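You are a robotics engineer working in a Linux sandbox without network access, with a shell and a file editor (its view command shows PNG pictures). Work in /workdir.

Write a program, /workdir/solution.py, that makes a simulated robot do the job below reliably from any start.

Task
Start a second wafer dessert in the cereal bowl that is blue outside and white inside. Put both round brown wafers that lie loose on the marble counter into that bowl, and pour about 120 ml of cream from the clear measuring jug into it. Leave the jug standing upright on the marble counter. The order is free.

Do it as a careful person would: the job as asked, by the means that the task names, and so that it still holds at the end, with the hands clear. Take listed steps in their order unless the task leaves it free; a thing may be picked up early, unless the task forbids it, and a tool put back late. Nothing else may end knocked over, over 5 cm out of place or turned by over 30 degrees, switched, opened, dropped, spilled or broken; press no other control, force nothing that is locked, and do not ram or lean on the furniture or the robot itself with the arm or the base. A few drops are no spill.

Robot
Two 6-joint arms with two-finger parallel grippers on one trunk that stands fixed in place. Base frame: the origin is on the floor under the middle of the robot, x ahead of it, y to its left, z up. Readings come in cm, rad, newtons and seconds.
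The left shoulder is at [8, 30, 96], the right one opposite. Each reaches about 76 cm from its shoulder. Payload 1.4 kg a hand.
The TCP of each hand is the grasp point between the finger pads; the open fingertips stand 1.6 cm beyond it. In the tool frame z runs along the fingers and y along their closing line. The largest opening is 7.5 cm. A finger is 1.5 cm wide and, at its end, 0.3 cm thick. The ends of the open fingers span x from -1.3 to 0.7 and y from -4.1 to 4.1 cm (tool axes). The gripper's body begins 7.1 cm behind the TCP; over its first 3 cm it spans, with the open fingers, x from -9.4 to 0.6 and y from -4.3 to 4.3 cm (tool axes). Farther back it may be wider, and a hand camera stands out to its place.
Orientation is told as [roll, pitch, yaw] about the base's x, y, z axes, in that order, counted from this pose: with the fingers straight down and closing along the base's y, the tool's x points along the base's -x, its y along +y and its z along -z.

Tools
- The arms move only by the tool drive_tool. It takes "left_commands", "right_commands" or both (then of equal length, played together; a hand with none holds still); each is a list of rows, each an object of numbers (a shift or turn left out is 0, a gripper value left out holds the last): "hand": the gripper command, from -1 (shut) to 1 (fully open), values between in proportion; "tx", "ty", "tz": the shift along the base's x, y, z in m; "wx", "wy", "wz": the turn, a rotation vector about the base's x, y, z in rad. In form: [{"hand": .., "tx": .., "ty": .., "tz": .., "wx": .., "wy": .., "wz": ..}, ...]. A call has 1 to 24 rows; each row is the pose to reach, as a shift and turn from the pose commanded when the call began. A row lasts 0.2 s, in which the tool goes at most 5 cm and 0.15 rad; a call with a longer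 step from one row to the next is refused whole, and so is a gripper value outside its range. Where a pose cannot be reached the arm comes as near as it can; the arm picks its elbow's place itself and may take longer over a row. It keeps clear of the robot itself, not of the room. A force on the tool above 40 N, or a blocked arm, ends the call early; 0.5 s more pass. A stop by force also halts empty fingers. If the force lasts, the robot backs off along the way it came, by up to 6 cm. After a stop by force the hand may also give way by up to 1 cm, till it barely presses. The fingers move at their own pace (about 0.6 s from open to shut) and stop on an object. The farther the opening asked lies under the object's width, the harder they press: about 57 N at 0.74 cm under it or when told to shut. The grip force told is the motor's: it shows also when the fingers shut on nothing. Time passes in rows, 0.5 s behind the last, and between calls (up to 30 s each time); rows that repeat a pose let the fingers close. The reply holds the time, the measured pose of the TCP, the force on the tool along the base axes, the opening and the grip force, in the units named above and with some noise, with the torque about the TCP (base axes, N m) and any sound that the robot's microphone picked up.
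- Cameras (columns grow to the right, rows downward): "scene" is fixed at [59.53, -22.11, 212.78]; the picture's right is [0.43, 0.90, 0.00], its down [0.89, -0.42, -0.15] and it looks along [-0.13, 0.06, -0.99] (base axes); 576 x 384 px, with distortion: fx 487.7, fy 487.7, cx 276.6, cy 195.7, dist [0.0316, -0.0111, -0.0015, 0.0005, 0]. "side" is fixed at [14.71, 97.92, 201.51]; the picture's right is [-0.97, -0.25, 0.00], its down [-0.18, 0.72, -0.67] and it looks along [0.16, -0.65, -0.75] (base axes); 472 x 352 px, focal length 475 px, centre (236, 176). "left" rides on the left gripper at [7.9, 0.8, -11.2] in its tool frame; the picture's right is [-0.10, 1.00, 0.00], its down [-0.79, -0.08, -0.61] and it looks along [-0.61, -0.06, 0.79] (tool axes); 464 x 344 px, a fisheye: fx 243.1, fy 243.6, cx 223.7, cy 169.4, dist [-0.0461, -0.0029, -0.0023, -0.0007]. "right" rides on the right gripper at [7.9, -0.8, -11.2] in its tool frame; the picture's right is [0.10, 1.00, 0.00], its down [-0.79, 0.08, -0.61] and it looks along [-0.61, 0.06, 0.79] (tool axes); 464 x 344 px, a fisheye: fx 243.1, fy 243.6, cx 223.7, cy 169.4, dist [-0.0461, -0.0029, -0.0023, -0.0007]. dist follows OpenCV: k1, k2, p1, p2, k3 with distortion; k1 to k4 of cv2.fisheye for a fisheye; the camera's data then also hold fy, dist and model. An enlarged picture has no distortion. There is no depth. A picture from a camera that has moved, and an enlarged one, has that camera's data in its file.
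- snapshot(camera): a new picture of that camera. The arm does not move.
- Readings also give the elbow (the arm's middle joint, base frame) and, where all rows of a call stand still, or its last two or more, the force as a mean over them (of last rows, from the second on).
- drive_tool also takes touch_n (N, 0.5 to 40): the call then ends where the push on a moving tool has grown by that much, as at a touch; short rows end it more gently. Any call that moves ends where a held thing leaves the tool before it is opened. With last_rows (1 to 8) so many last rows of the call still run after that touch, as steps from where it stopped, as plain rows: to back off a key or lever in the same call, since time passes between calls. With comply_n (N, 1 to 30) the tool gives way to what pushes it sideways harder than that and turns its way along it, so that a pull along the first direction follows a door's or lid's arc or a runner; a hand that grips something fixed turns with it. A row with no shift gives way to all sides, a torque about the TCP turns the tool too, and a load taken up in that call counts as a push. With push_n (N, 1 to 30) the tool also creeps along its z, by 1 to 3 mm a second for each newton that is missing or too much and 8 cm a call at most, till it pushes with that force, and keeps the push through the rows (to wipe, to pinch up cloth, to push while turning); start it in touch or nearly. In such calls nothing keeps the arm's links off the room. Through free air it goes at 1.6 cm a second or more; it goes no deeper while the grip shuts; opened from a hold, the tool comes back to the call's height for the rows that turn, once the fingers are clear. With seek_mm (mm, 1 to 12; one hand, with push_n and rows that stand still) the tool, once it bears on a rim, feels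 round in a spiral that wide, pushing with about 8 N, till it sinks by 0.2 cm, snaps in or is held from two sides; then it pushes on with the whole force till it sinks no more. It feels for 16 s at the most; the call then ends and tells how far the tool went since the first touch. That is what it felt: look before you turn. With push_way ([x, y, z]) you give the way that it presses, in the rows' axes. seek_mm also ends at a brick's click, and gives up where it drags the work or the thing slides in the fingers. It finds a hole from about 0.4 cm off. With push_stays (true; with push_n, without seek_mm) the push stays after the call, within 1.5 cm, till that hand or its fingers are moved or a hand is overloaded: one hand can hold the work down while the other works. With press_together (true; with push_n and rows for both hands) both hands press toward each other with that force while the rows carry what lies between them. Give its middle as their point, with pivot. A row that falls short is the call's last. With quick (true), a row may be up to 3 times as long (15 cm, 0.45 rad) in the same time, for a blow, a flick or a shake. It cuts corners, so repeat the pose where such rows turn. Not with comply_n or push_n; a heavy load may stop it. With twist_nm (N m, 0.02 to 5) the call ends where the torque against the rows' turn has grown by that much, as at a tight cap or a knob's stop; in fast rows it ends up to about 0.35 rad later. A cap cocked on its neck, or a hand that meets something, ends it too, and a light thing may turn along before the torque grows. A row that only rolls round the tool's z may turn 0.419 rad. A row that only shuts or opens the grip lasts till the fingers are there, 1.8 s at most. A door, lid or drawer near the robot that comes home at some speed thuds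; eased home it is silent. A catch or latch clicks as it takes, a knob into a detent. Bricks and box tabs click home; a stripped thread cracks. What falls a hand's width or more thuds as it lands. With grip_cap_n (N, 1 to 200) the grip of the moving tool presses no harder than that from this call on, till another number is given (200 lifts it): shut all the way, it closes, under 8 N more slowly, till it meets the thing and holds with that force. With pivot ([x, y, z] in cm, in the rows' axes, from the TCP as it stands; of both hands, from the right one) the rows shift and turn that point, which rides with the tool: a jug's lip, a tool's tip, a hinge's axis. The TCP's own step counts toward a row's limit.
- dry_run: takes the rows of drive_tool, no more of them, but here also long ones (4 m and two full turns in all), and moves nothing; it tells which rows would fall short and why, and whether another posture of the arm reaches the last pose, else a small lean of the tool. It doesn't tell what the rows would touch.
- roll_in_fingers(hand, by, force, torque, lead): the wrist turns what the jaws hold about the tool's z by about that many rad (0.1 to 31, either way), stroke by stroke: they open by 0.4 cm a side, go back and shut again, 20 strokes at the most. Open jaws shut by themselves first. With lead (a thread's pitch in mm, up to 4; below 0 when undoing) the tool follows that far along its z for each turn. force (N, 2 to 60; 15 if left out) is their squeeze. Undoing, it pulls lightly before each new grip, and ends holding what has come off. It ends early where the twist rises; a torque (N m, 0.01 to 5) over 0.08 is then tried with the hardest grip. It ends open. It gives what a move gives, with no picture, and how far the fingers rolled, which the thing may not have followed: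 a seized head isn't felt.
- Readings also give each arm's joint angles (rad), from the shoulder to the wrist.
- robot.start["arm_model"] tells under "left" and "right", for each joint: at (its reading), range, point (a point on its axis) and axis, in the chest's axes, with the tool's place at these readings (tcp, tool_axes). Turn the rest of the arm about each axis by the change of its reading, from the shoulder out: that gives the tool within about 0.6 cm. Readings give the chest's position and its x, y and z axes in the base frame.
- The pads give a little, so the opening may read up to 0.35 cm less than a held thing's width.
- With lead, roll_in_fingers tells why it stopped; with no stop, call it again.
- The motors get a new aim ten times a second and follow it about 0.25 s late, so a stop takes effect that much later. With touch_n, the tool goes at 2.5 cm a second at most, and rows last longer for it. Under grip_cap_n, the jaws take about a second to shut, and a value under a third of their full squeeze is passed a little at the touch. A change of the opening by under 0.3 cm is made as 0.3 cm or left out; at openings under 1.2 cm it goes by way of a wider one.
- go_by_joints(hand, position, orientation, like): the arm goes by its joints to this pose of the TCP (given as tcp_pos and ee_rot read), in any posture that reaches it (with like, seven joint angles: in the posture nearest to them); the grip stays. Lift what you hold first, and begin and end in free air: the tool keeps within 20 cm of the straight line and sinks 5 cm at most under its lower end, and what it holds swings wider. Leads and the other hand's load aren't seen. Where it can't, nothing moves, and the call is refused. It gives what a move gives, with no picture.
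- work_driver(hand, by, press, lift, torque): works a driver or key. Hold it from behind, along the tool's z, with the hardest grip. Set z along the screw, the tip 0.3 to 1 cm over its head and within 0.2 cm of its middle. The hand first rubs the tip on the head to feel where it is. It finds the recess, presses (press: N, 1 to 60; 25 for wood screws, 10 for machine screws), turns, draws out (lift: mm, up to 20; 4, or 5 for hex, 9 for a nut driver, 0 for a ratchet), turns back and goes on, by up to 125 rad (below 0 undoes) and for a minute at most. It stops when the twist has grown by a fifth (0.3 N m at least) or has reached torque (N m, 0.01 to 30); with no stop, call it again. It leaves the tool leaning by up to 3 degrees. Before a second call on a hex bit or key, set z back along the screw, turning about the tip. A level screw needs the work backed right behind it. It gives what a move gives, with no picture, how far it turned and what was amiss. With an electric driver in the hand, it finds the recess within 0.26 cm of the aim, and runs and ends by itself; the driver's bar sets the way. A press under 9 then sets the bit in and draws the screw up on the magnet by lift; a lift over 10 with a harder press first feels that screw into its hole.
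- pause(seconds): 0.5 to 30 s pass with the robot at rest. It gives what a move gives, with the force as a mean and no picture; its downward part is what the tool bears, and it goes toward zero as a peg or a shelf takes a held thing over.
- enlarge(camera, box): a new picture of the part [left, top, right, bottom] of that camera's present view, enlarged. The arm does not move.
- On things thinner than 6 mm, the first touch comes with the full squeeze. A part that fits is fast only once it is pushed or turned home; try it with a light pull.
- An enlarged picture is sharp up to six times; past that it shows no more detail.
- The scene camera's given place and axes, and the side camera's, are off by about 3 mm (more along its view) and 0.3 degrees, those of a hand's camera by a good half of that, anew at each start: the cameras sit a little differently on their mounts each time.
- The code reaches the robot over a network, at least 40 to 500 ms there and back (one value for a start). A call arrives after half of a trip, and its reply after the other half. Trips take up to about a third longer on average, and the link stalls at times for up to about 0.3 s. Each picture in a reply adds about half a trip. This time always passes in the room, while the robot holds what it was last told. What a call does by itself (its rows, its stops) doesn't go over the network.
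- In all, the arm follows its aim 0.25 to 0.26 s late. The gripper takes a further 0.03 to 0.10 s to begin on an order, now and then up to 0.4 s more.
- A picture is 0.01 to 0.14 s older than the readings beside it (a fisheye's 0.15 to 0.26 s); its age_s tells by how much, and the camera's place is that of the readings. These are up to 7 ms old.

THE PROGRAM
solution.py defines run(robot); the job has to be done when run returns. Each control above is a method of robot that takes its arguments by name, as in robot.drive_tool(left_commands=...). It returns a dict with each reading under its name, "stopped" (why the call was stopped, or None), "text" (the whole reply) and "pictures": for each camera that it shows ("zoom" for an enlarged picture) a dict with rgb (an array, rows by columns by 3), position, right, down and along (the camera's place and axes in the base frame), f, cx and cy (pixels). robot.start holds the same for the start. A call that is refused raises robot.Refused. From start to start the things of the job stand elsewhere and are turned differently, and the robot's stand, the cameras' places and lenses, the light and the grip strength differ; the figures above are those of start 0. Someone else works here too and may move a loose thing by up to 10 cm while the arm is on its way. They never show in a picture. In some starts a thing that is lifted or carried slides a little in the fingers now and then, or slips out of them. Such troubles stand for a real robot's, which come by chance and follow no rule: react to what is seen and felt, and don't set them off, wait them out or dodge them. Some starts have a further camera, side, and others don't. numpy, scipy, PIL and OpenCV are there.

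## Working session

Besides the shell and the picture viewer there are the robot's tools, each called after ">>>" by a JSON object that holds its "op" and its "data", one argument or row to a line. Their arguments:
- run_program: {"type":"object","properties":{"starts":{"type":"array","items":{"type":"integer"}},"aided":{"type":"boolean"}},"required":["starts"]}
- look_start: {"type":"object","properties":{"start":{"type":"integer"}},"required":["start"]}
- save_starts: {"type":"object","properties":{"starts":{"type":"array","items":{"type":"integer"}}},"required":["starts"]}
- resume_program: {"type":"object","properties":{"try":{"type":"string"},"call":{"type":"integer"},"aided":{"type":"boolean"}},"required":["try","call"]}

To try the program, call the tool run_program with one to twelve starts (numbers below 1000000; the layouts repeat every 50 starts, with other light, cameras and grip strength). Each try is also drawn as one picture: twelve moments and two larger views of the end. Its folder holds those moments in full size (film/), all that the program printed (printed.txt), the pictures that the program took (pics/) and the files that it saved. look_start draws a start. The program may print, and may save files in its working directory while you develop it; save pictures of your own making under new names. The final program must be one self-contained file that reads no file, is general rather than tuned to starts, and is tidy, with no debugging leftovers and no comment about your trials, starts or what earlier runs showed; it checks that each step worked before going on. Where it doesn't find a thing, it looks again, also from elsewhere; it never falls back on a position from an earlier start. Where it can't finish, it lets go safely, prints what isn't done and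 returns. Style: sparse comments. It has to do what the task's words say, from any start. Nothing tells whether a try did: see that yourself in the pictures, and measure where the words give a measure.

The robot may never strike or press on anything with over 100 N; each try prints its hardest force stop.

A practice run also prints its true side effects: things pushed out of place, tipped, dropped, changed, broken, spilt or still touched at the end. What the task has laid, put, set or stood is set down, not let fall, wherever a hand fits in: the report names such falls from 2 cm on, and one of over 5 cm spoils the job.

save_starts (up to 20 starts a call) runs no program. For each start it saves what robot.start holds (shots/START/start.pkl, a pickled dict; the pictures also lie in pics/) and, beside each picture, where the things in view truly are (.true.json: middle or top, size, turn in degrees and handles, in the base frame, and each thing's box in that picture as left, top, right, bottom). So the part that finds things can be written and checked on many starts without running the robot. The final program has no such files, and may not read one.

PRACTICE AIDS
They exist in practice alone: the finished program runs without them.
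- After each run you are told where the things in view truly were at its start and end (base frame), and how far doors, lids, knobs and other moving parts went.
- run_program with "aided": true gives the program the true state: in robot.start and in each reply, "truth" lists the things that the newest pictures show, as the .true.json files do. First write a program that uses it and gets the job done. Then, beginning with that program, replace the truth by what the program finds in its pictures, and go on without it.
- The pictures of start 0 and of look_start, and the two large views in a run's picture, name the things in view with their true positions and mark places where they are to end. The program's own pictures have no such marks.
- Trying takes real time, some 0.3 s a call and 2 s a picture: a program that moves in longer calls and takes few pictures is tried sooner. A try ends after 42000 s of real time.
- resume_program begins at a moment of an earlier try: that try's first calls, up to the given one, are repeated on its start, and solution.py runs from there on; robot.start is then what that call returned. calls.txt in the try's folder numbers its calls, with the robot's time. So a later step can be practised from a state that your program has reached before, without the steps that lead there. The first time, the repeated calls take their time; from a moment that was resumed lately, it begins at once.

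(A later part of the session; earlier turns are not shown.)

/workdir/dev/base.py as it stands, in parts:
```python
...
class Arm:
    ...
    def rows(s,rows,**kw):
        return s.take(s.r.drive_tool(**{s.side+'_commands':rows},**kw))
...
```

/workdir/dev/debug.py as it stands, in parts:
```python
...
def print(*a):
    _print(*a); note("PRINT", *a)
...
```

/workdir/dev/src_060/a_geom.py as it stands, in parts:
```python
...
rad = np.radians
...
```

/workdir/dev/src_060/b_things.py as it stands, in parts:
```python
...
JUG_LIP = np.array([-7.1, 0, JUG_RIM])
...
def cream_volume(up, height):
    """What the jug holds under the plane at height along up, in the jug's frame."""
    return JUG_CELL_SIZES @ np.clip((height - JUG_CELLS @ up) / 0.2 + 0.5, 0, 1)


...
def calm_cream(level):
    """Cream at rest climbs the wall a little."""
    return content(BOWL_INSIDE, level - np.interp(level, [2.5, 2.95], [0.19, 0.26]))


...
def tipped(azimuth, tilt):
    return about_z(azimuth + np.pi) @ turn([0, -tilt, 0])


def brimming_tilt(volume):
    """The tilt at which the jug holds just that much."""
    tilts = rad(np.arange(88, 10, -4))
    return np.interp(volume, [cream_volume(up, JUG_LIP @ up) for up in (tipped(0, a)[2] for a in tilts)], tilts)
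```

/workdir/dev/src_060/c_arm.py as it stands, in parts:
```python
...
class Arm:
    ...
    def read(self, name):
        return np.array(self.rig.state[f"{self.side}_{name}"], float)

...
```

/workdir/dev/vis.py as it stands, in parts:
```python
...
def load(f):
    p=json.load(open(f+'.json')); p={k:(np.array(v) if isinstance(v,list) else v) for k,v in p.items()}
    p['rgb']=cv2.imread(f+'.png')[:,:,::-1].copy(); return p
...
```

```bash
cd /workdir; grep -H POURED runs/065_start*/log.txt | grep -v "POURED 0.00" | cut -c1-90; n=$(grep -n " bar " runs/065_start473/log.txt | head -1 | cut -d: -f1); grep "pour plans" runs/065_start473/log.txt | tail -1 | cut -c1-260; tail -n +$((n-9)) runs/065_start473/log.txt | grep -vE " (grip|place|locate|approach) |TRUE wafer" | cut -c1-170 | head -130
```

```text
runs/065_start469/log.txt:#189 t218 U 274.54 0.16 POURED 116.83
runs/065_start473/log.txt:#221 t322 U 134.78 0.31 POURED 194.21
runs/065_start474/log.txt:#284 t432 U 174.92 0.29 POURED 125.61
runs/065_start475/log.txt:#211 t246 U 215.45 0.24 POURED 143.05
runs/065_start477/log.txt:#222 t294 U 217.84 0.27 POURED 124.34
runs/065_start478/log.txt:#261 t370 U 171.50 0.25 POURED 121.41
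#105 t175 pour plans [[6.62 left 45.00 -171.65 0.00] [7.75 left 45.00 -171.65 0.00] [6.16 left 45.00 -171.65 0.00] [5.11 right 100.00 -141.65 0.00] [5.78 right 85.00 -131.65 0.00] [4.38 right 80.00 -131.65 0.00]]
#105 t175 state 2 0.00 [0.00 0.00 0.00]
#105 t175 pour plans [[6.62 left 45.00 -171.65 0.00] [7.75 left 45.00 -171.65 0.00] [6.16 left 45.00 -171.65 0.00] [5.11 right 100.00 -141.65 0.00] [5.78 right 85.00 -131
#108 t185 sight jug_from_aside [ 51.41 -23.97  89.45] [-0.04  0.62 -0.55] [ 0.94  2.32 -1.44] [0.75 0.75 0.75 0.   0.5  0.7 ]
#108 t185 U 328.99 0.28 POURED 0.00
#111 t189 sight jug_from_aside [ 51.56 -23.92  89.42] [ 0.15  0.05 -0.02] [ 0.9  -0.11 -0.11] [1.   1.   1.   1.   0.5  0.75]
#115 t194 sight jug_from_aside [ 51.54 -23.95  89.49] [-0.02 -0.03  0.06] [-0.19 -0.06 -0.01] [1.   1.   1.   1.   0.56 0.6 ]
#116 t196 bar 0.97 58.1 offset [ 0.37  0.42 -0.19] sag [1.92 1.92 0.  ]
#119 t196 calm 0.84 0.35
#120 t199       TRUE jug [49.80 -24.50 97.50] yaw -172.00 tilt 3
#120 t199 go [-0.22  0.18 -2.  ] [1.28 2.4  0.44] 0.97 [-0.13 -0.33  1.18] dq[ -6 -21   8] q2 0.887
#121 t201       TRUE jug [49.50 -24.30 97.60] yaw -172.00 tilt 4
#121 t201 go [-0.54  0.33 -1.66] [2.19 2.84 0.36] 0.97 [ 0.41 -0.65  2.84] dq[-16 -33 -23] q2 0.885
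#122 t203       TRUE jug [49.20 -24.00 97.80] yaw -172.00 tilt 6
#122 t203 go [-0.62  0.63 -1.49] [3.13 3.47 0.32] 0.97 [ 1.02 -1.28  4.32] dq[-25 -23 -97] q2 0.887
#123 t205       TRUE jug [49.60 -24.60 98.80] yaw -172.00 tilt 3
#123 t205 go [-0.18 -0.05 -0.77] [ 0.83  1.1  -0.08] 0.97 [ 1.21 -1.23  5.09] dq[ -28  -29 -109] q2 0.885
#124 t207 go [ 0.01 -0.04 -0.89] [0.6  0.57 0.03] 0.97 [ 1.19 -1.19  5.98] dq[ -35  -39 -106] q2 0.885
#125 t209       TRUE jug [49.80 -24.90 99.50] yaw -172.00 tilt 2
#125 t209 go [ 0.01 -0.09 -0.31] [ 0.22  0.25 -0.14] 0.97 [ 1.19 -1.1   6.29] dq[ -39  -38 -109] q2 0.883
#127 t213       TRUE jug [47.70 -20.60 101.40] yaw -165.00 tilt 3
#127 t213 go [0.05 0.07 0.84] [-0.72 -0.91 -0.7 ] 0.97 [ 1.14 -1.17  5.45] dq[ -30  -26 -118] q2 0.623
#128 t216       TRUE jug [45.80 -15.10 101.30] yaw -154.00 tilt 2
#128 t216 go [ 0.02 -0.04  0.78] [-1.07 -0.6   0.13] 0.97 [ 1.12 -1.13  4.68] dq[ -22  -21 -114] q2 0.429
#129 t220       TRUE jug [45.10 -10.10 101.00] yaw -145.00 tilt 1
#129 t220 go [-0.25 -0.17  0.39] [-0.87 -0.29 -0.52] 0.97 [ 1.37 -0.96  4.29] dq[ -17  -22 -110] q2 0.309
#130 t223       TRUE jug [46.30 -5.20 101.00] yaw -135.00 tilt 1
#130 t223 go [-0.03 -0.28  0.4 ] [-1.01 -0.65 -0.4 ] 0.97 [ 1.39 -0.68  3.89] dq[-15 -22 -98] q2 0.253
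#133 t223 calm 0.84 0.35
#134 t228       TRUE jug [47.10 -3.90 101.90] yaw -134.00 tilt 11
#134 t228 go [-0.04 -0.01 -0.24] [0.1  0.55 0.47] 0.97 [ 1.43 -0.67  4.13] dq[-18 -26 -97] q2 0.222
#135 t232       TRUE jug [48.50 -2.70 103.20] yaw -134.00 tilt 22
#135 t232 go [ 0.15 -0.07 -0.21] [0.03 0.52 0.36] 0.97 [ 1.27 -0.59  4.34] dq[-19 -31 -97] q2 0.218
#136 t235       TRUE jug [49.60 -1.90 104.70] yaw -133.00 tilt 34
#136 t235 go [ 0.27 -0.2  -0.2 ] [0.26 0.5  0.18] 0.97 [ 1.   -0.39  4.54] dq[ -24  -27 -107] q2 0.243
#137 t239       TRUE jug [49.60 -1.70 105.40] yaw -134.00 tilt 45
#137 t239 go [ 0.25 -0.02  0.2 ] [-0.38 -0.25  0.25] 0.97 [ 0.75 -0.37  4.34] dq[ -17  -36 -100] q2 0.250
#138 t239 J 47.33 44.57 -0.14 326.06 0.29 slope 0.00
#139 t242       TRUE jug [49.50 -2.10 106.00] yaw -135.00 tilt 51
#139 t242 tilt 6.10 50.44 lip [-1.65 -2.26 13.87] dz 0.73 sag [1.27 1.25 0.  ] lead 3.63 dq[-15 -25 -95] q2 0.253
#140 t242 J 50.35 50.68 1.30 321.66 0.20 slope 0.00
#141 t242 B 0.88 0.31/11
#141 t242 P B 0.00 J T F [0. 0. 0.] -> 0.00 = 0.00 rate 0.00
#142 t245       TRUE jug [49.40 -1.70 105.50] yaw -134.00 tilt 54
#142 t245 tilt 3.16 53.32 lip [-1.87 -1.84 12.88] dz 0.11 sag [1.38 1.15 0.  ] lead 3.52 dq[ -14  -22 -100] q2 0.257
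#143 t245 J 53.56 52.34 -0.56 311.93 0.18 slope 0.00
#144 t245 B 0.86 0.31/12
#144 t245 P B 0.00 J T F [4.28 0.   0.  ] -> 0.00 = 0.00 rate 0.00
#145 t247       TRUE jug [49.40 -1.80 105.10] yaw -133.00 tilt 56
#145 t247 tilt 1.79 55.09 lip [-1.97 -1.94 12.19] dz -0.30 sag [1.15 1.52 0.  ] lead 3.72 dq[ -19  -19 -106] q2 0.265
#146 t247 J 54.85 53.91 -0.96 308.31 0.21 slope 0.00
#147 t247 B 0.88 0.30/12
#147 t247 P B 0.00 J T F [3.19 0.   0.  ] -> 0.00 = 0.00 rate 0.00
#148 t250 tilt 1.10 55.60 lip [-1.9  -1.89 11.99] dz -0.46 sag [1.1 1.8 0. ] lead 3.74 dq[ -21  -15 -110] q2 0.272
#149 t250 J 55.51 55.14 -0.77 312.19 0.20 slope 0.00
#150 t250 B 0.88 0.29/12
#150 t250 P B 0.00 J T F [-0.11  0.    0.  ] -> 0.00 = 0.00 rate 0.00
#151 t252 tilt 0.90 55.89 lip [-1.79 -1.87 11.94] dz -0.53 sag [1.08 1.91 0.  ] lead 3.74 dq[ -19  -20 -102] q2 0.274
#152 t252 J 55.93 55.47 -1.13 308.53 0.21 slope 0.00
#153 t252 B 0.88 0.28/13
#153 t252 P B 0.00 J T F [2.99 0.   0.  ] -> 0.00 = 0.00 rate 0.00
#154 t254       TRUE jug [49.50 -1.80 105.10] yaw -133.00 tilt 58
#154 t254 tilt 0.90 56.77 lip [-1.9  -1.86 11.82] dz -0.47 sag [0.88 2.05 0.  ] lead 3.63 dq[ -19  -15 -109] q2 0.274
#155 t254 J 56.68 56.19 -0.67 305.82 0.21 slope 0.00
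#156 t254 B 0.88 0.29/11
#156 t254 P B 0.00 J T F [3.88 0.   0.  ] -> 0.00 = 0.00 rate 0.00
#157 t256 tilt 0.90 57.73 lip [-1.95 -1.79 11.52] dz -0.62 sag [0.91 2.19 0.  ] lead 3.66 dq[ -22  -10 -118] q2 0.279
#158 t256 J 57.86 56.74 -0.76 292.46 0.24 slope 0.00
#159 t256 B 0.88 0.31/17
#159 t256 P B 0.00 J T F [15.64  0.    0.  ] -> 0.00 = 0.00 rate 0.00
#160 t258       TRUE jug [49.60 -1.80 104.90] yaw -132.00 tilt 60
#160 t258 tilt 0.90 58.34 lip [-1.89 -1.85 11.39] dz -0.74 sag [0.95 2.53 0.  ] lead 3.59 dq[ -19  -16 -106] q2 0.281
#161 t258 J 58.38 57.40 0.37 287.61 0.23 slope 0.00
#162 t258 B 0.98 0.34/41
#162 t258 P B 0.00 J T F [19.91  0.    0.  ] -> 0.00 = 0.00 rate 0.00
#163 t260 tilt 0.90 58.79 lip [-1.78 -1.91 11.47] dz -0.62 sag [1.05 2.83 0.  ] lead 3.46 dq[ -18  -15 -104] q2 0.281
#164 t260 J 58.81 57.93 -0.17 275.53 0.22 slope 0.00
#165 t260 B 1.22 0.39/65
#165 t260 P B 22.12 J T F [30.54  0.    0.  ] -> 22.12 = 15.48 rate 3.02
#166 t262       TRUE jug [49.70 -1.90 105.10] yaw -133.00 tilt 62
#166 t262 tilt 0.90 59.37 lip [-1.76 -1.88 11.45] dz -0.56 sag [0.9  3.09 0.  ] lead 3.33 dq[-16 -18 -95] q2 0.281
#167 t262 J 59.51 58.66 0.31 260.97 0.21 slope 0.00
#168 t262 B 1.44 0.41/40
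#168 t262 P B 33.49 J T F [39.14 23.44 21.82] -> 33.49 = 32.10 rate 5.64
#169 t265 tilt 0.71 60.37 lip [-1.91 -1.91 11.3 ] dz -0.56 sag [0.9  3.09 0.  ] lead 3.26 dq[-15 -17 -97] q2 0.281
#170 t265 J 60.46 59.43 -0.43 247.53 0.21 slope -0.26
#171 t265 B 1.56 0.39/41
#171 t265 P B 40.33 J T F [48.15 49.52 44.52] -> 40.33 = 43.91 rate 6.13
#172 t267 tilt 0.67 60.81 lip [-1.71 -2.03 11.31] dz -0.58 sag [0.9  3.09 0.  ] lead 3.11 dq[-16 -14 -92] q2 0.283
#173 t267 J 60.74 59.44 -0.02 232.73 0.19 slope -0.49
#174 t267 B 1.58 0.40/43
#174 t267 P B 41.51 J T F [57.26 50.92 56.17] -> 41.51 = 44.03 rate 3.09
#175 t269       TRUE jug [49.70 -2.00 105.40] yaw -135.00 tilt 64
#175 t269 tilt 0.90 61.67 lip [-1.79 -2.06 11.26] dz -0.48 sag [0.9  3.09 0.  ] lead 2.98 dq[-15 -17 -83] q2 0.283
#176 t269 J 61.62 59.78 -0.39 217.86 0.19 slope -0.73
#177 t269 B 1.60 0.40/53
#177 t269 P B 42.71 J T F [62.47 65.06 50.52] -> 42.71 = 43.85 rate 1.39
#178 t271 tilt 0.90 62.54 lip [-1.82 -2.03 11.16] dz -0.48 sag [0.9  3.09 0.  ] lead 2.86 dq[-13 -16 -84] q2 0.283
#179 t271 J 62.52 60.35 -0.56 205.17 0.19 slope -1.06
#180 t271 B 1.62 0.39/66
#180 t271 P B 43.91 J T F [63.76 72.67 46.91] -> 43.91 = 43.93 rate 0.57
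#181 t273       TRUE jug [49.70 -1.90 105.50] yaw -136.00 tilt 66
#181 t273 tilt 0.90 63.39 lip [-1.81 -2.1  11.07] dz -0.49 sag [0.9  3.09 0.  ] lead 2.73 dq[-12 -18 -75] q2 0.284
#182 t273 J 63.43 62.82 1.31 210.00 0.10 slope -1.39
#183 t273 B 1.72 0.41/87
#183 t273 P B 50.12 J T F [49.58 76.83 45.13] -> 50.12 = 48.60 rate 1.26
#184 t275 tilt 0.90 63.98 lip [-1.75 -2.06 11.  ] dz -0.56 sag [0.9  3.09 0.  ] lead 2.64 dq[-13 -12 -81] q2 0.286
#185 t275 J 64.01 63.85 2.83 206.01 0.09 slope -1.16
#186 t275 B 1.68 0.39/25
#186 t275 P B 47.60 J T F [53.37 74.68 51.37] -> 47.60 = 49.21 rate 0.96
#187 t277 tilt 0.90 65.24 lip [-1.89 -2.21 10.83] dz -0.47 sag [0.9  3.09 0.  ] lead 2.56 dq[-13 -14 -74] q2 0.286
#188 t277 J 65.34 66.18 0.24 210.68 0.06 slope -0.87
#189 t277 B 1.70 0.43/60
#189 t277 P B 48.86 J T F [  nan 86.64 51.23] -> 48.86 = 49.45 rate 0.57
#190 t280       TRUE jug [49.70 -1.60 105.60] yaw -136.00 tilt 68
#190 t280 tilt 0.90 66.18 lip [-1.94 -2.03 10.55] dz -0.73 sag [0.9  3.09 0.  ] lead 2.60 dq[-14  -8 -88] q2 0.288
#191 t280 J 66.16 63.57 -0.37 324.39 0.04 slope -0.87
#192 t280 B 1.70 0.40/99
#192 t280 P B 48.86 J T F [  nan 82.75 50.7 ] -> 48.86 = 48.47 rate 0.00
#193 t282       TRUE jug [49.80 -1.70 106.00] yaw -138.00 tilt 69
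#193 t282 tilt 0.90 66.93 lip [-1.82 -2.21 10.77] dz -0.47 sag [0.9  3.09 0.  ] lead 2.21 dq[-10 -10 -71] q2 0.290
#194 t282 J 66.91 64.52 1.80 317.55 0.05 slope -0.87
#195 t282 B 1.64 0.39/36
#195 t282 P B 45.13 J T F [  nan 79.26 48.47] -> 45.13 = 46.48 rate 0.00
#196 t284 tilt 0.90 67.40 lip [-1.79 -2.01 10.71] dz -0.61 sag [0.9  3.09 0.  ] lead 2.20 dq[ -9  -8 -78] q2 0.290
#197 t284 J 67.52 64.92 0.41 298.78 0.05 slope -0.87
#198 t284 B 1.60 0.45/32
#198 t284 P B 42.71 J T F [  nan 72.51 46.48] -> 42.71 = 43.10 rate 0.00
#199 t286       TRUE jug [50.00 -1.60 106.20] yaw -140.00 tilt 71
#199 t286 tilt 0.90 68.60 lip [-1.71 -2.18 10.65] dz -0.50 sag [0.9  3.09 0.  ] lead 1.98 dq[-11  -6 -67] q2 0.293
#200 t286 J 68.56 66.14 1.64 297.53 0.04 slope -0.87
```

```bash
cd /workdir; tail -n +$(grep -n "^#200 " runs/065_start473/log.txt | head -1 | cut -d: -f1) runs/065_start473/log.txt | grep -E " (P|calm|state|U) " | cut -c1-120; ls runs/065_start473/pics | grep png | tr '\n' ' ' | cut -c1-1500; echo; grep -E " (P|B|calm|state|U) " runs/065_start475/log.txt | tail -48 | cut -c1-120
```

```text
#201 t286 P B 42.71 J T F [  nan 74.97 43.1 ] -> 42.71 = 41.71 rate 0.00
#204 t288 P B 41.51 J T F [  nan 71.06 41.71] -> 41.51 = 41.40 rate 0.00
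#221 t322 U 134.78 0.31 POURED 194.21
#225 t330 calm 3.82 0.36
#226 t330 state 2 194.21 [41.40 194.21 207.44]
000_left.png 000_right.png 000_scene.png 000_side.png 006_scene.png 007_zoom.png 008_zoom.png 011_zoom.png 012_zoom.png 013_zoom.png 015_zoom.png 021_scene.png 022_zoom.png 023_zoom.png 026_zoom.png 027_zoom.png 029_zoom.png 030_zoom.png 035_zoom.png 036_zoom.png 041_zoom.png 043_zoom.png 049_zoom.png 061_scene.png 062_zoom.png 063_zoom.png 066_zoom.png 067_zoom.png 068_zoom.png 070_zoom.png 071_zoom.png 072_zoom.png 075_zoom.png 076_zoom.png 077_zoom.png 080_zoom.png 086_zoom.png 098_scene.png 099_zoom.png 100_zoom.png 101_scene.png 102_zoom.png 103_zoom.png 106_zoom.png 109_zoom.png 126_scene.png 127_zoom.png 128_zoom.png 132_zoom.png 135_zoom.png 139_zoom.png 142_zoom.png 143_scene.png 144_zoom.png 152_zoom.png 158_zoom.png 159_scene.png 160_zoom.png 166_zoom.png 168_zoom.png 169_zoom.png 171_zoom.png 172_zoom.png 174_zoom.png 175_zoom.png 177_zoom.png 178_zoom.png 181_zoom.png 182_zoom.png 184_zoom.png 185_zoom.png 187_zoom.png 188_zoom.png 190_zoom.png 191_zoom.png 193_zoom.png 194_zoom.png 196_zoom.png 197_zoom.png 199_zoom.png 201_zoom.png 203_zoom.png 204_zoom.png 206_zoom.png 207_zoom.png 209_zoom.png 210_zoom.png 212_zoom.png 213_zoom.png 215_zoom.png 216_zoom.png 218_zoom.png 219_zoom.png 222_zoom.png 223_zoom.png 225_zoom.png 226_zoom.png 228_zoom.png 229_zoom.png 231_zoom.png 232_zoom.png 234_zoom.png 235_zoom.png 242_zoom.png 247_zoom.png 254_zoom.png 258_scene.png 259_zoom.png 260_zoom.png 

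#128 t184 P B 0.00 J T F [0. 0. 0.] -> 0.00 = 0.00 rate 0.00
#131 t187 B 0.88 0.26/9
#131 t187 P B 0.00 J T F [2.27 0.   0.  ] -> 0.00 = 0.00 rate 0.00
#134 t189 B 0.90 0.27/12
#134 t189 P B 0.00 J T F [-0.81  0.    0.  ] -> 0.00 = 0.00 rate 0.00
#137 t190 B 0.88 0.26/9
#137 t190 P B 0.00 J T F [-0.25  0.    0.  ] -> 0.00 = 0.00 rate 0.00
#140 t192 B 0.90 0.27/10
#140 t192 P B 0.00 J T F [-5.81  0.    0.  ] -> 0.00 = 0.00 rate 0.00
#143 t193 B 0.90 0.28/21
#143 t193 P B 0.00 J T F [-3.83  0.    0.  ] -> 0.00 = 0.00 rate 0.00
#146 t194 B 0.88 0.21/25
#146 t194 P B 0.00 J T F [-10.77   0.     0.  ] -> 0.00 = 0.00 rate 0.00
#149 t196 B 0.88 0.27/45
#149 t196 P B 0.00 J T F [7.98 5.38 0.  ] -> 5.38 = 3.81 rate 1.11
#152 t198 B 1.04 0.39/56
#152 t198 P B 0.00 J T F [11.58 51.99  5.47] -> 11.58 = 10.26 rate 2.67
#155 t199 B 1.28 0.40/61
#155 t199 P B 25.06 J T F [30.89 44.59 14.27] -> 25.06 = 22.71 rate 5.43
#158 t200 B 1.50 0.36/47
#158 t200 P B 36.86 J T F [39.08 48.46 30.85] -> 36.86 = 35.91 rate 7.20
#161 t202 B 1.82 0.46/46
#161 t202 P B 56.65 J T F [49.12 59.68 45.98] -> 56.65 = 54.24 rate 9.98
#164 t203 B 1.98 0.44/47
#164 t203 P B 67.75 J T F [65.22 57.71 67.21] -> 67.75 = 68.21 rate 10.55
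#167 t205 B 2.06 0.45/31
#167 t205 P B 73.62 J T F [77.55 76.17 82.99] -> 73.62 = 77.02 rate 8.93
#170 t206 B 2.14 0.41/75
#170 t206 P B 79.70 J T F [84.16 75.05 88.62] -> 79.70 = 80.61 rate 5.59
#173 t207 B 2.26 0.39/44
#173 t207 P B 89.24 J T F [78.18 88.8  87.89] -> 89.24 = 88.04 rate 5.30
#176 t208 B 2.28 0.44/44
#176 t208 P B 90.88 J T F [90.55 90.56 94.92] -> 90.88 = 92.56 rate 4.72
#179 t210 B 2.30 0.39/43
#179 t210 P B 92.54 J T F [ 96.36 100.64  98.7 ] -> 92.54 = 94.11 rate 3.09
#182 t211 B 2.38 0.42/51
#182 t211 P B 99.29 J T F [103.04 103.86  98.13] -> 99.29 = 97.76 rate 2.45
#185 t212 B 2.44 0.39/61
#185 t212 P B 104.50 J T F [105.38 108.81 100.94] -> 104.50 = 103.94 rate 3.66
#188 t214 B 2.50 0.46/40
#188 t214 P B 109.80 J T F [109.59 110.53 109.07] -> 109.80 = 110.20 rate 4.28
#191 t215 B 2.52 0.40/119
#191 t215 P B 111.59 J T F [117.39 121.48 116.19] -> 111.59 = 112.67 rate 3.07
#194 t216 B 2.64 0.43/46
#194 t216 P B 122.54 J T F [119.35 115.91 116.35] -> 122.54 = 120.14 rate 4.12
#211 t246 U 215.45 0.24 POURED 143.05
#214 t250 calm 3.14 0.41
#215 t250 state 2 135.81 [120.14 143.05 135.81]
```

```bash
cd /workdir; cat > /tmp/sh.py <<'EOF'
import sys,glob,json
from PIL import Image,ImageDraw
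run=sys.argv[1]; ns=sys.argv[2:]
W=320; cols=4; rows=(len(ns)+cols-1)//cols
o=Image.new('RGB',(W*cols,W*rows))
for i,n in enumerate(ns):
    m=Image.open(glob.glob(f'runs/{run}/pics/{int(n):03d}_*.png')[0]).convert('RGB'); m.thumbnail((W,W)); ImageDraw.Draw(m).text((3,3),n,fill=(255,0,0)); o.paste(m,(W*(i%cols),W*(i//cols)))
o.save('/tmp/m1.png')
EOF
python3 /tmp/sh.py 065_start473 191 194 197 201 207 213 223 235 196 206 215 260
```

```text
(no output)
```

View /tmp/m1.png

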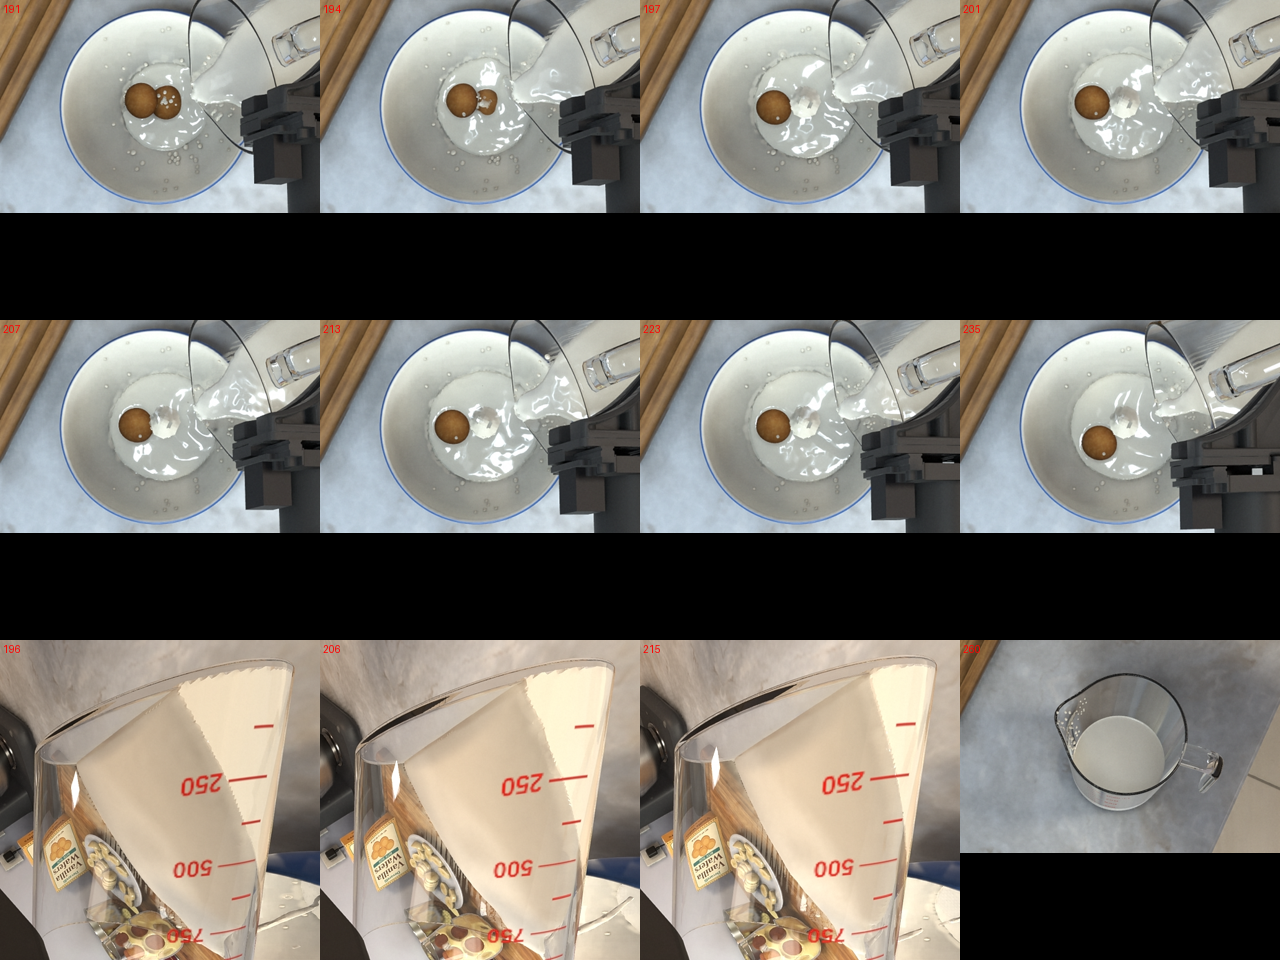

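```bash
cd /workdir; for s in 473 475; do tail -n +$(grep -n " bar " runs/065_start$s/log.txt | head -1 | cut -d: -f1) runs/065_start$s/log.txt | grep "TRUE wafer" | awk '{printf "%s %s %s %s t%s| ",$2,$5,$6,$7,$11}'; echo; echo; done; cat > dev/q1.py <<'EOF'
import glob,re,pickle,numpy as np
runs={}
for f in sorted(glob.glob('/workdir/runs/0*_start*/log.txt')):
    name=f.split('/')[3].replace('_start',':')
    if int(name[:3])<36: continue
    L=open(f).read().splitlines(); cur=None; V=None
    for l in L:
        w=l.split()
        if len(w)<3: continue
        if w[2]=='U':
            if cur and cur['steps'] and 'end' not in cur: cur['end']=float(w[3]); runs.setdefault(name,cur)
            V=float(w[3])
        if w[2]=='pour' : plan=max(re.findall(r'\[(-?[\d.]+) (left|right) ([\d.]+)',l),key=lambda p:float(p[0]),default=None)
        if w[2]=='bar' and name not in runs: cur=dict(V=V,steps=[],plan=plan,first=None,wz=[]); st=None
        if not cur or 'end' in cur:
            if cur and w[2]=='calm' and 'calm' not in cur: cur['calm']=float(w[3])
            continue
        t=float(w[1][1:])
        if w[2]=='tilt': st=dict(t=t,step=float(w[3]),lean=float(w[4]),B=None,J=None,n=int(w[0][1:]),lip=[float(x) for x in re.search(r'lip \[(.*?)\]',l).group(1).split()])
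        if w[2]=='J':
            v=[float(x) for x in w[3:8]]
            if st is None: cur['first']=v
            else: st['J']=v
        if w[2]=='B' and st: st['B']=(float(w[3]),*map(float,w[4].split('/'))) if '/' in w[4] else (float(w[3]),float(w[4]),30)
        if w[2]=='P' and st:
            st['amount']=float(w[-3]); st['rate']=float(w[-1]); st['seen']=float(w[4]); cur['steps'].append(st)
        if w[2]=='TRUE' and w[3]=='wafer' and st: cur['wz'].append((t,float(w[6].strip(']'))))
pickle.dump(runs,open('/workdir/dev/pours.pkl','wb'))
print(len(runs))
EOF
python3 dev/q1.py; cat > dev/q2.py <<'EOF'
from p3 import *
runs=pickle.load(open('pours.pkl','rb'))
for n,r in runs.items():
    S=r['steps']; V=r['V']; brim=np.degrees(brimming_tilt(V))
    dry=[s['J'][3] for s in S if s['J'] and s['J'][4]>=.08 and s['lean']<brim+1.5]
    ref=np.median(dry or [V-12]); s=S[-1]
    Js=[ref-x['J'][3] if x['J'] and x['J'][4]>=.08 else np.nan for x in S[-3:]]
    up=tipped(0,rad(s['lean']-3.2))[2]; T=V-cream_volume(up,JUG_LIP@up)
    rag=np.median([x['B'][2] for x in S[-8:] if x['B']] or [0])
    print(f"{n:8} {r['plan'][1][0]}{float(r['plan'][2]):.0f} V{V:.0f} P{V-r['end']:.0f} calm{calm_cream(r.get('calm',0)):.0f} | M{s['amount']:.0f}+{s['rate']:.1f} B{s['seen']:.0f} rg{rag:.0f} J{np.round(Js)} T{T:.0f} n{len(S)} dl{s['lean']-brim:.1f}")
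EOF
cd dev; python3 q2.py
```

```text
t260 [61.40 8.30 91.60] t14| t262 [61.50 9.10 91.70] t1| t262 [61.50 9.10 91.80] t3| t265 [61.90 8.80 91.90] t0| t269 [61.50 8.80 92.00] t1| t275 [61.70 9.10 92.10] t1| t275 [59.50 7.60 91.20] t0| t286 [61.30 9.40 92.00] t1| t288 [60.90 9.80 92.00] t1| t291 [60.00 10.20 92.00] t0| t293 [59.30 5.80 93.70] t0| t293 [60.30 12.30 93.70] t0| 

t199 [53.60 -2.40 91.70] t6| t199 [53.70 -2.30 91.70] t2| t200 [53.90 -1.80 91.90] t1| t202 [53.50 -1.20 92.10] t1| t203 [52.90 -0.80 92.30] t0| t206 [53.40 -0.70 92.50] t0| t206 [52.40 -4.40 91.20] t0| t207 [53.50 -0.70 92.60] t2| t210 [53.60 -0.50 92.80] t0| t212 [53.30 -0.30 92.90] t0| t215 [53.10 0.00 93.00] t1| t216 [52.80 0.20 93.10] t1| t219 [52.40 -4.40 93.00] t3| t221 [52.40 -4.40 93.20] t0| 

63
036:14   l30 V408 P126 calm126 | M117+3.8 B117 rg30 J[114. 117. 133.] T108 n18 dl7.9
036:16   r90 V298 P116 calm116 | M115+3.7 B115 rg30 J[101. 112. 119.] T113 n20 dl8.8
036:29   r85 V301 P97 calm92 | M109+7.5 B113 rg30 J[80. 80. 74.] T82 n15 dl7.1
036:9    r95 V312 P132 calm136 | M121+3.8 B121 rg30 J[108. 115. 126.] T137 n20 dl10.0
041:29   r95 V299 P120 calm119 | M115+3.8 B115 rg24 J[79. 96. 94.] T113 n18 dl8.8
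041:53   l40 V371 P119 calm119 | M113+4.3 B113 rg15 J[121. 126. 131.] T113 n20 dl8.2
041:55   r100 V293 P123 calm132 | M115+2.6 B115 rg36 J[106. 117. 128.] T111 n19 dl8.7
041:60   r85 V288 P114 calm116 | M117+2.4 B116 rg14 J[119. 121. 125.] T156 n21 dl11.4
041:63   r90 V315 P125 calm126 | M111+5.3 B110 rg74 J[110. 118. 126.] T107 n18 dl8.3
041:68   l35 V320 P127 calm124 | M118+1.7 B119 rg70 J[118. 125. 129.] T95 n21 dl7.7
041:72   r85 V397 P122 calm123 | M119+3.4 B121 rg35 J[127. 131. 135.] T136 n22 dl9.2
041:78   l80 V407 P1 calm0 | M0+0.0 B0 rg16 J[-2.  2.  3.] T-96 n4 dl-0.8
042:156  l40 V391 P115 calm114 | M111+7.1 B110 rg42 J[106. 124. 130.] T100 n18 dl7.6
042:158  r85 V319 P125 calm123 | M115+3.6 B115 rg44 J[101. 109. 114.] T120 n20 dl9.0
042:161  r90 V343 P117 calm119 | M117+3.8 B117 rg22 J[ 88. 108. 113.] T147 n22 dl10.2
042:165  r85 V384 P123 calm124 | M119+3.2 B119 rg20 J[117. 127. 131.] T115 n19 dl8.3
042:167  r90 V384 P121 calm117 | M119+4.5 B121 rg23 J[115. 118. 145.] T111 n21 dl8.1
042:169  l30 V361 P118 calm119 | M119+3.6 B119 rg17 J[106. 110. 111.] T102 n21 dl7.8
042:170  r90 V379 P120 calm117 | M114+3.6 B115 rg20 J[105. 111. 148.] T112 n19 dl8.2
042:171  r95 V314 P120 calm119 | M116+4.4 B116 rg74 J[103. 107. 117.] T121 n21 dl9.1
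043:170  r90 V381 P97 calm96 | M93+3.1 B93 rg16 J[91. 95. 99.] T81 n18 dl6.7
043:171  r95 V313 P64 calm67 | M60+5.7 B62 rg101 J[54. 59. 69.] T81 n15 dl7.0
044:223  r95 V299 P134 calm126 | M127+7.2 B136 rg34 J[128. 136. 135.] T116 n22 dl8.9
044:224  r90 V413 P123 calm119 | M119+2.7 B121 rg29 J[125. 122. 119.] T145 n20 dl9.5
044:226  r90 V294 P125 calm121 | M115+3.2 B114 rg32 J[117. 124. 126.] T95 n18 dl7.8
044:227  r90 V401 P118 calm116 | M116+3.2 B115 rg33 J[109. 116. 123.] T94 n17 dl7.2
044:230  r90 V348 P118 calm114 | M115+3.2 B115 rg16 J[112. 117. 120.] T104 n17 dl7.9
044:231  r90 V367 P118 calm121 | M117+2.9 B117 rg22 J[101. 111. 120.] T123 n18 dl8.8
044:232  l60 V351 P125 calm119 | M114+4.9 B115 rg27 J[133. 141. 150.] T106 n21 dl8.0
044:235  r90 V368 P128 calm123 | M118+2.1 Bnan rg214 J[118. 128. 137.] T125 n21 dl8.8
044:236  r95 V325 P134 calm130 | M130+8.2 B134 rg39 J[128. 136. 123.] T125 n23 dl9.2
044:237  r85 V366 P128 calm126 | M113+5.3 B112 rg53 J[113. 129. 137.] T114 n20 dl8.3
044:238  r90 V358 P107 calm117 | M114+4.4 B115 rg20 J[104. 109. 128.] T106 n21 dl8.0
044:239  r90 V398 P126 calm119 | M118+7.2 B119 rg36 J[125. 134. 139.] T105 n20 dl7.8
048:236  r95 V325 P121 calm117 | M116+7.2 B117 rg58 J[ 97. 125. 113.] T132 n21 dl9.6
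048:239  r75 V401 P133 calm123 | M117+2.6 B118 rg46 J[122. 130. 131.] T123 n21 dl8.6
048:254  l30 V395 P116 calm121 | M119+3.7 B119 rg26 J[108. 112. 116.] T92 n18 dl7.2
048:255  r95 V310 P119 calm121 | M113+4.4 B113 rg36 J[100. 106. 111.] T125 n23 dl9.3
048:256  l35 V327 P115 calm121 | M116+3.7 B116 rg16 J[123. 119. 140.] T99 n21 dl7.8
048:257  l30 V396 P125 calm121 | M117+3.1 B119 rg30 J[117. 121. 129.] T110 n21 dl8.0
048:264  r90 V408 P130 calm123 | M118+3.1 B117 rg30 J[133. 136. 150.] T108 n22 dl7.9
048:266  r85 V349 P120 calm124 | M117+3.9 B119 rg37 J[ 99. 116. 123.] T102 n23 dl7.8
048:279  r95 V303 P129 calm124 | M112+4.4 B112 rg48 J[101. 103. 107.] T120 n22 dl9.1
048:289  r80 V385 P121 calm121 | M117+2.2 B117 rg24 J[122. 128. 133.] T103 n18 dl7.7
054:302  r95 V336 P114 calm111 | M114+3.2 B115 rg23 J[106. 103. 115.] T137 n19 dl9.8
054:305  r95 V392 P126 calm121 | M115+6.0 B117 rg48 J[125. 136. 140.] T143 n19 dl9.6
054:389  r85 V324 P117 calm126 | M119+2.1 B120 rg18 J[ 94.  97. 110.] T113 n20 dl8.6
054:404  l35 V353 P128 calm146 | M123+5.0 B126 rg47 J[148. 150. 159.] T115 n24 dl8.4
054:406  l35 V367 P124 calm121 | M115+2.7 Bnan rg206 J[138. 139. 145.] T89 n23 dl7.1
054:414  r90 V400 P124 calm117 | M115+4.9 B115 rg28 J[118. 120. 126.] T110 n20 dl8.0
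054:416  r85 V377 P135 calm124 | M124+3.4 B126 rg32 J[125. 135. 125.] T124 n21 dl8.7
054:429  l35 V383 P134 calm126 | M116+3.2 B115 rg53 J[133. 136. 145.] T114 n19 dl8.2
061:453  l45 V326 P120 calm124 | M116+7.0 B119 rg34 J[116. 129. 134.] T116 n21 dl8.8
061:458  r85 V352 P120 calm128 | M116+2.9 B116 rg10 J[115. 121. 128.] T119 n22 dl8.6
061:459  r100 V363 P120 calm124 | M110+6.4 B112 rg34 J[120. 110. 127.] T116 n21 dl8.4
061:462  r90 V361 P119 calm114 | M121+3.3 B121 rg12 J[112. 121. 124.] T110 n20 dl8.2
061:465  r85 V347 P122 calm123 | M116+4.1 B116 rg30 J[108. 130. 124.] T135 n22 dl9.5
065:469  l30 V391 P117 calm114 | M112+4.4 B112 rg52 J[137. 132. 132.] T106 n21 dl7.8
065:473  l45 V329 P194 calm207 | M41+0.0 B42 rg38 J[nan nan nan] T203 n22 dl13.7
065:474  r90 V301 P126 calm119 | M116+3.0 B115 rg26 J[121. 125. 126.] T114 n20 dl8.8
065:475  r90 V358 P143 calm136 | M120+4.1 B123 rg45 J[126. 135. 141.] T141 n23 dl9.8
065:477  r90 V342 P124 calm121 | M114+3.6 B113 rg29 J[107. 120. 118.] T135 n21 dl9.6
065:478  l75 V293 P121 calm119 | M118+3.0 B117 rg30 J[119. 123. 125.] T118 n21 dl9.1
```

```bash
cd /workdir/dev; cat > q3.py <<'EOF'
from p3 import *
import re
runs=pickle.load(open('pours.pkl','rb')); D={}
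for n,r in runs.items():
    S=r['steps']; V=r['V']; brim=np.degrees(brimming_tilt(V))
    if len(S)<10: continue
    dry=[]; rows=[]
    for s in S:
        left=s['J'][3] if s['J'] and s['J'][4]>=.08 else np.nan
        if left>0 and s['lean']<brim+1.5: dry.append(left)
        up=tipped(0,rad(s['lean']-3.2))[2]
        rows.append((s['t'],s['seen'],np.median(dry or [V-12])-left,max(0,V-cream_volume(up,JUG_LIP@up)),s['amount'],s['rate'],s['lean']-brim,*(s['B'] or (np.nan,)*3)))
    L=open('/workdir/runs/'+n.replace(':','_start')+'/log.txt').read()
    held=[float(m) for m in re.findall(r'TRUE wafer \[\S+ \S+ (\S+)\]',L[L.index(f"#{S[-1]['n']} "):])[:4]]
    D[n]=dict(rows=np.array(rows),P=V-r['end'],calm=calm_cream(r.get('calm',0)),side=r['plan'][1][0],V=V,held=held,wz=r['wz'])
pickle.dump(D,open('pours2.pkl','wb'))
EOF
python3 q3.py; cat > q4.py <<'EOF'
import pickle,numpy as np
np.set_printoptions(precision=2,suppress=True,linewidth=200)
D=pickle.load(open('pours2.pkl','rb'))
def sm(t,x,k):
    t,x=t[-k:],x[-k:]; ok=np.isfinite(x)
    return np.polyval(np.polyfit(t[ok]-t[-1],x[ok],1),0) if ok.sum()>2 else np.nan
X=[];names=[]
for n,d in D.items():
    r=d['rows']; t=np.linspace(r[0,0],r[-1,0],len(r))
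    X.append((d['P'],d['calm'],r[-1,4],r[-1,5],sm(t,r[:,2],5),sm(t,r[:,3],5),d['side']=='l',d['V'],(t[-1]-t[0])/len(t))); names.append(n)
X=np.array(X); ok=np.isfinite(X).all(1); X=X[ok]; names=np.array(names)[ok]
P,calm,M,rate,J,T,left,V,dt=X.T
print('P-calm',np.mean(P-calm),np.std(P-calm))
Y=(P+calm)/2
for nm,Y in (('P',P),('avg',(P+calm)/2)):
  for lab,F in (('M',[M]),('M,rate',[M,rate]),('J',[J]),('J,left',[J,left]),('T',[T]),('T,left',[T,left]),('T,left,V',[T,left,V-350]),('J,T',[J,T]),('J,T,left',[J,T,left]),('M,J',[M,J]),('M,J,T',[M,J,T]),('all',[M,J,T,rate,left])):
    A=np.c_[np.array(F).T,np.ones(len(Y))]; c=np.linalg.lstsq(A,Y,rcond=None)[0]; e=Y-A@c
    print(nm,lab,c,'sd %.1f max %.0f'%(e.std(),np.abs(e).max()))
e=(P+calm)/2-M-1.6*rate; print('now',e.mean(),e.std())
for lab,x in (('J',J),('.88J',.88*J),('T',T),('JT',(J+T)/2)): d=x-M; print(lab,'- M',d.mean().round(1),d.std().round(1),np.sort(d)[[0,1,2,-3,-2,-1]], 'corr',np.corrcoef(d,e)[0,1].round(2))
for i in np.argsort(-e)[:12]: d=D[names[i]]; print(names[i],round(e[i]),'J-M',round(J[i]-M[i]),'T-M',round(T[i]-M[i]),'low wafer late:',[w for w in d['wz'][6:] if w[1]<91.6],d['held'])
EOF
python3 q4.py
```

```text
P-calm 1.0263889781397229 5.284264054068496
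P M [1.03 2.07] sd 6.0 max 18
P M,rate [ 1.03 -0.11  2.73] sd 6.0 max 17
P J [ 0.5  58.44] sd 7.3 max 28
P J,left [ 0.54 -5.01 53.95] sd 7.0 max 27
P T [ 0.28 89.14] sd 9.6 max 48
P T,left [ 0.32  5.01 83.15] sd 9.4 max 46
P T,left,V [ 0.32  4.36  0.05 82.77] sd 9.3 max 44
P J,T [ 0.46  0.19 41.91] sd 6.7 max 25
P J,T,left [ 0.49  0.16 -2.49 41.98] sd 6.7 max 25
P M,J [0.76 0.25 1.26] sd 5.1 max 15
P M,J,T [ 0.7   0.25  0.09 -1.54] sd 4.9 max 13
P all [ 0.69  0.28  0.07 -0.18 -2.1  -0.17] sd 4.9 max 13
avg M [1.  5.3] sd 5.4 max 20
avg M,rate [ 1.   -0.23  6.71] sd 5.4 max 19
avg J [ 0.47 61.21] sd 7.0 max 28
avg J,left [ 0.51 -3.79 57.8 ] sd 6.8 max 27
avg T [ 0.27 89.73] sd 9.1 max 47
avg T,left [ 0.31  5.74 82.86] sd 8.8 max 44
avg T,left,V [ 0.32  5.33  0.03 82.62] sd 8.7 max 43
avg J,T [ 0.43  0.18 45.1 ] sd 6.3 max 25
avg J,T,left [ 0.45  0.17 -1.13 45.13] sd 6.3 max 25
avg M,J [0.76 0.23 4.57] sd 4.6 max 12
avg M,J,T [0.7  0.23 0.08 1.91] sd 4.4 max 11
avg all [ 0.69  0.24  0.08 -0.3  -0.73  3.79] sd 4.4 max 11
now -1.3180469480862549 6.065952162972381
J - M 10.3 12.5 [-29.08 -23.14 -15.49  31.85  35.63  36.55] corr 0.46
.88J - M -4.8 11.0 [-38.65 -34.13 -27.92  14.24  17.41  17.66] corr 0.46
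T - M -0.0 15.1 [-26.53 -23.77 -23.25  30.67  31.5   40.02] corr 0.17
JT - M 5.1 9.6 [-27.8  -11.77 -11.71  21.84  24.94  28.88] corr 0.43
065:475 13 J-M 20 T-M 23 low wafer late: [(206.0, 91.2)] [93.1, 93.0, 93.2]
054:429 9 J-M 32 T-M 1 low wafer late: [] [93.1, 93.1]
041:55 8 J-M 12 T-M -7 low wafer late: [(263.0, 91.2), (266.0, 91.2), (266.0, 91.5), (271.0, 91.2)] [92.9, 92.6, 93.0]
048:279 7 J-M -2 T-M 5 low wafer late: [] [93.0, 93.0]
036:9 6 J-M 3 T-M 19 low wafer late: [(287.0, 91.2)] [93.0, 91.2, 93.1, 93.1]
041:63 6 J-M 17 T-M 1 low wafer late: [] [92.9, 92.9]
048:239 6 J-M 14 T-M -1 low wafer late: [] [92.9]
044:237 6 J-M 27 T-M 7 low wafer late: [] [92.9, 92.9]
054:404 6 J-M 37 T-M -8 low wafer late: [(256.0, 91.2)] [93.0, 93.0, 93.1]
041:68 5 J-M 11 T-M -23 low wafer late: [] [93.0]
061:458 4 J-M 11 T-M 4 low wafer late: [] [93.0]
044:235 4 J-M 15 T-M 5 low wafer late: [] [93.0, 93.0]
```

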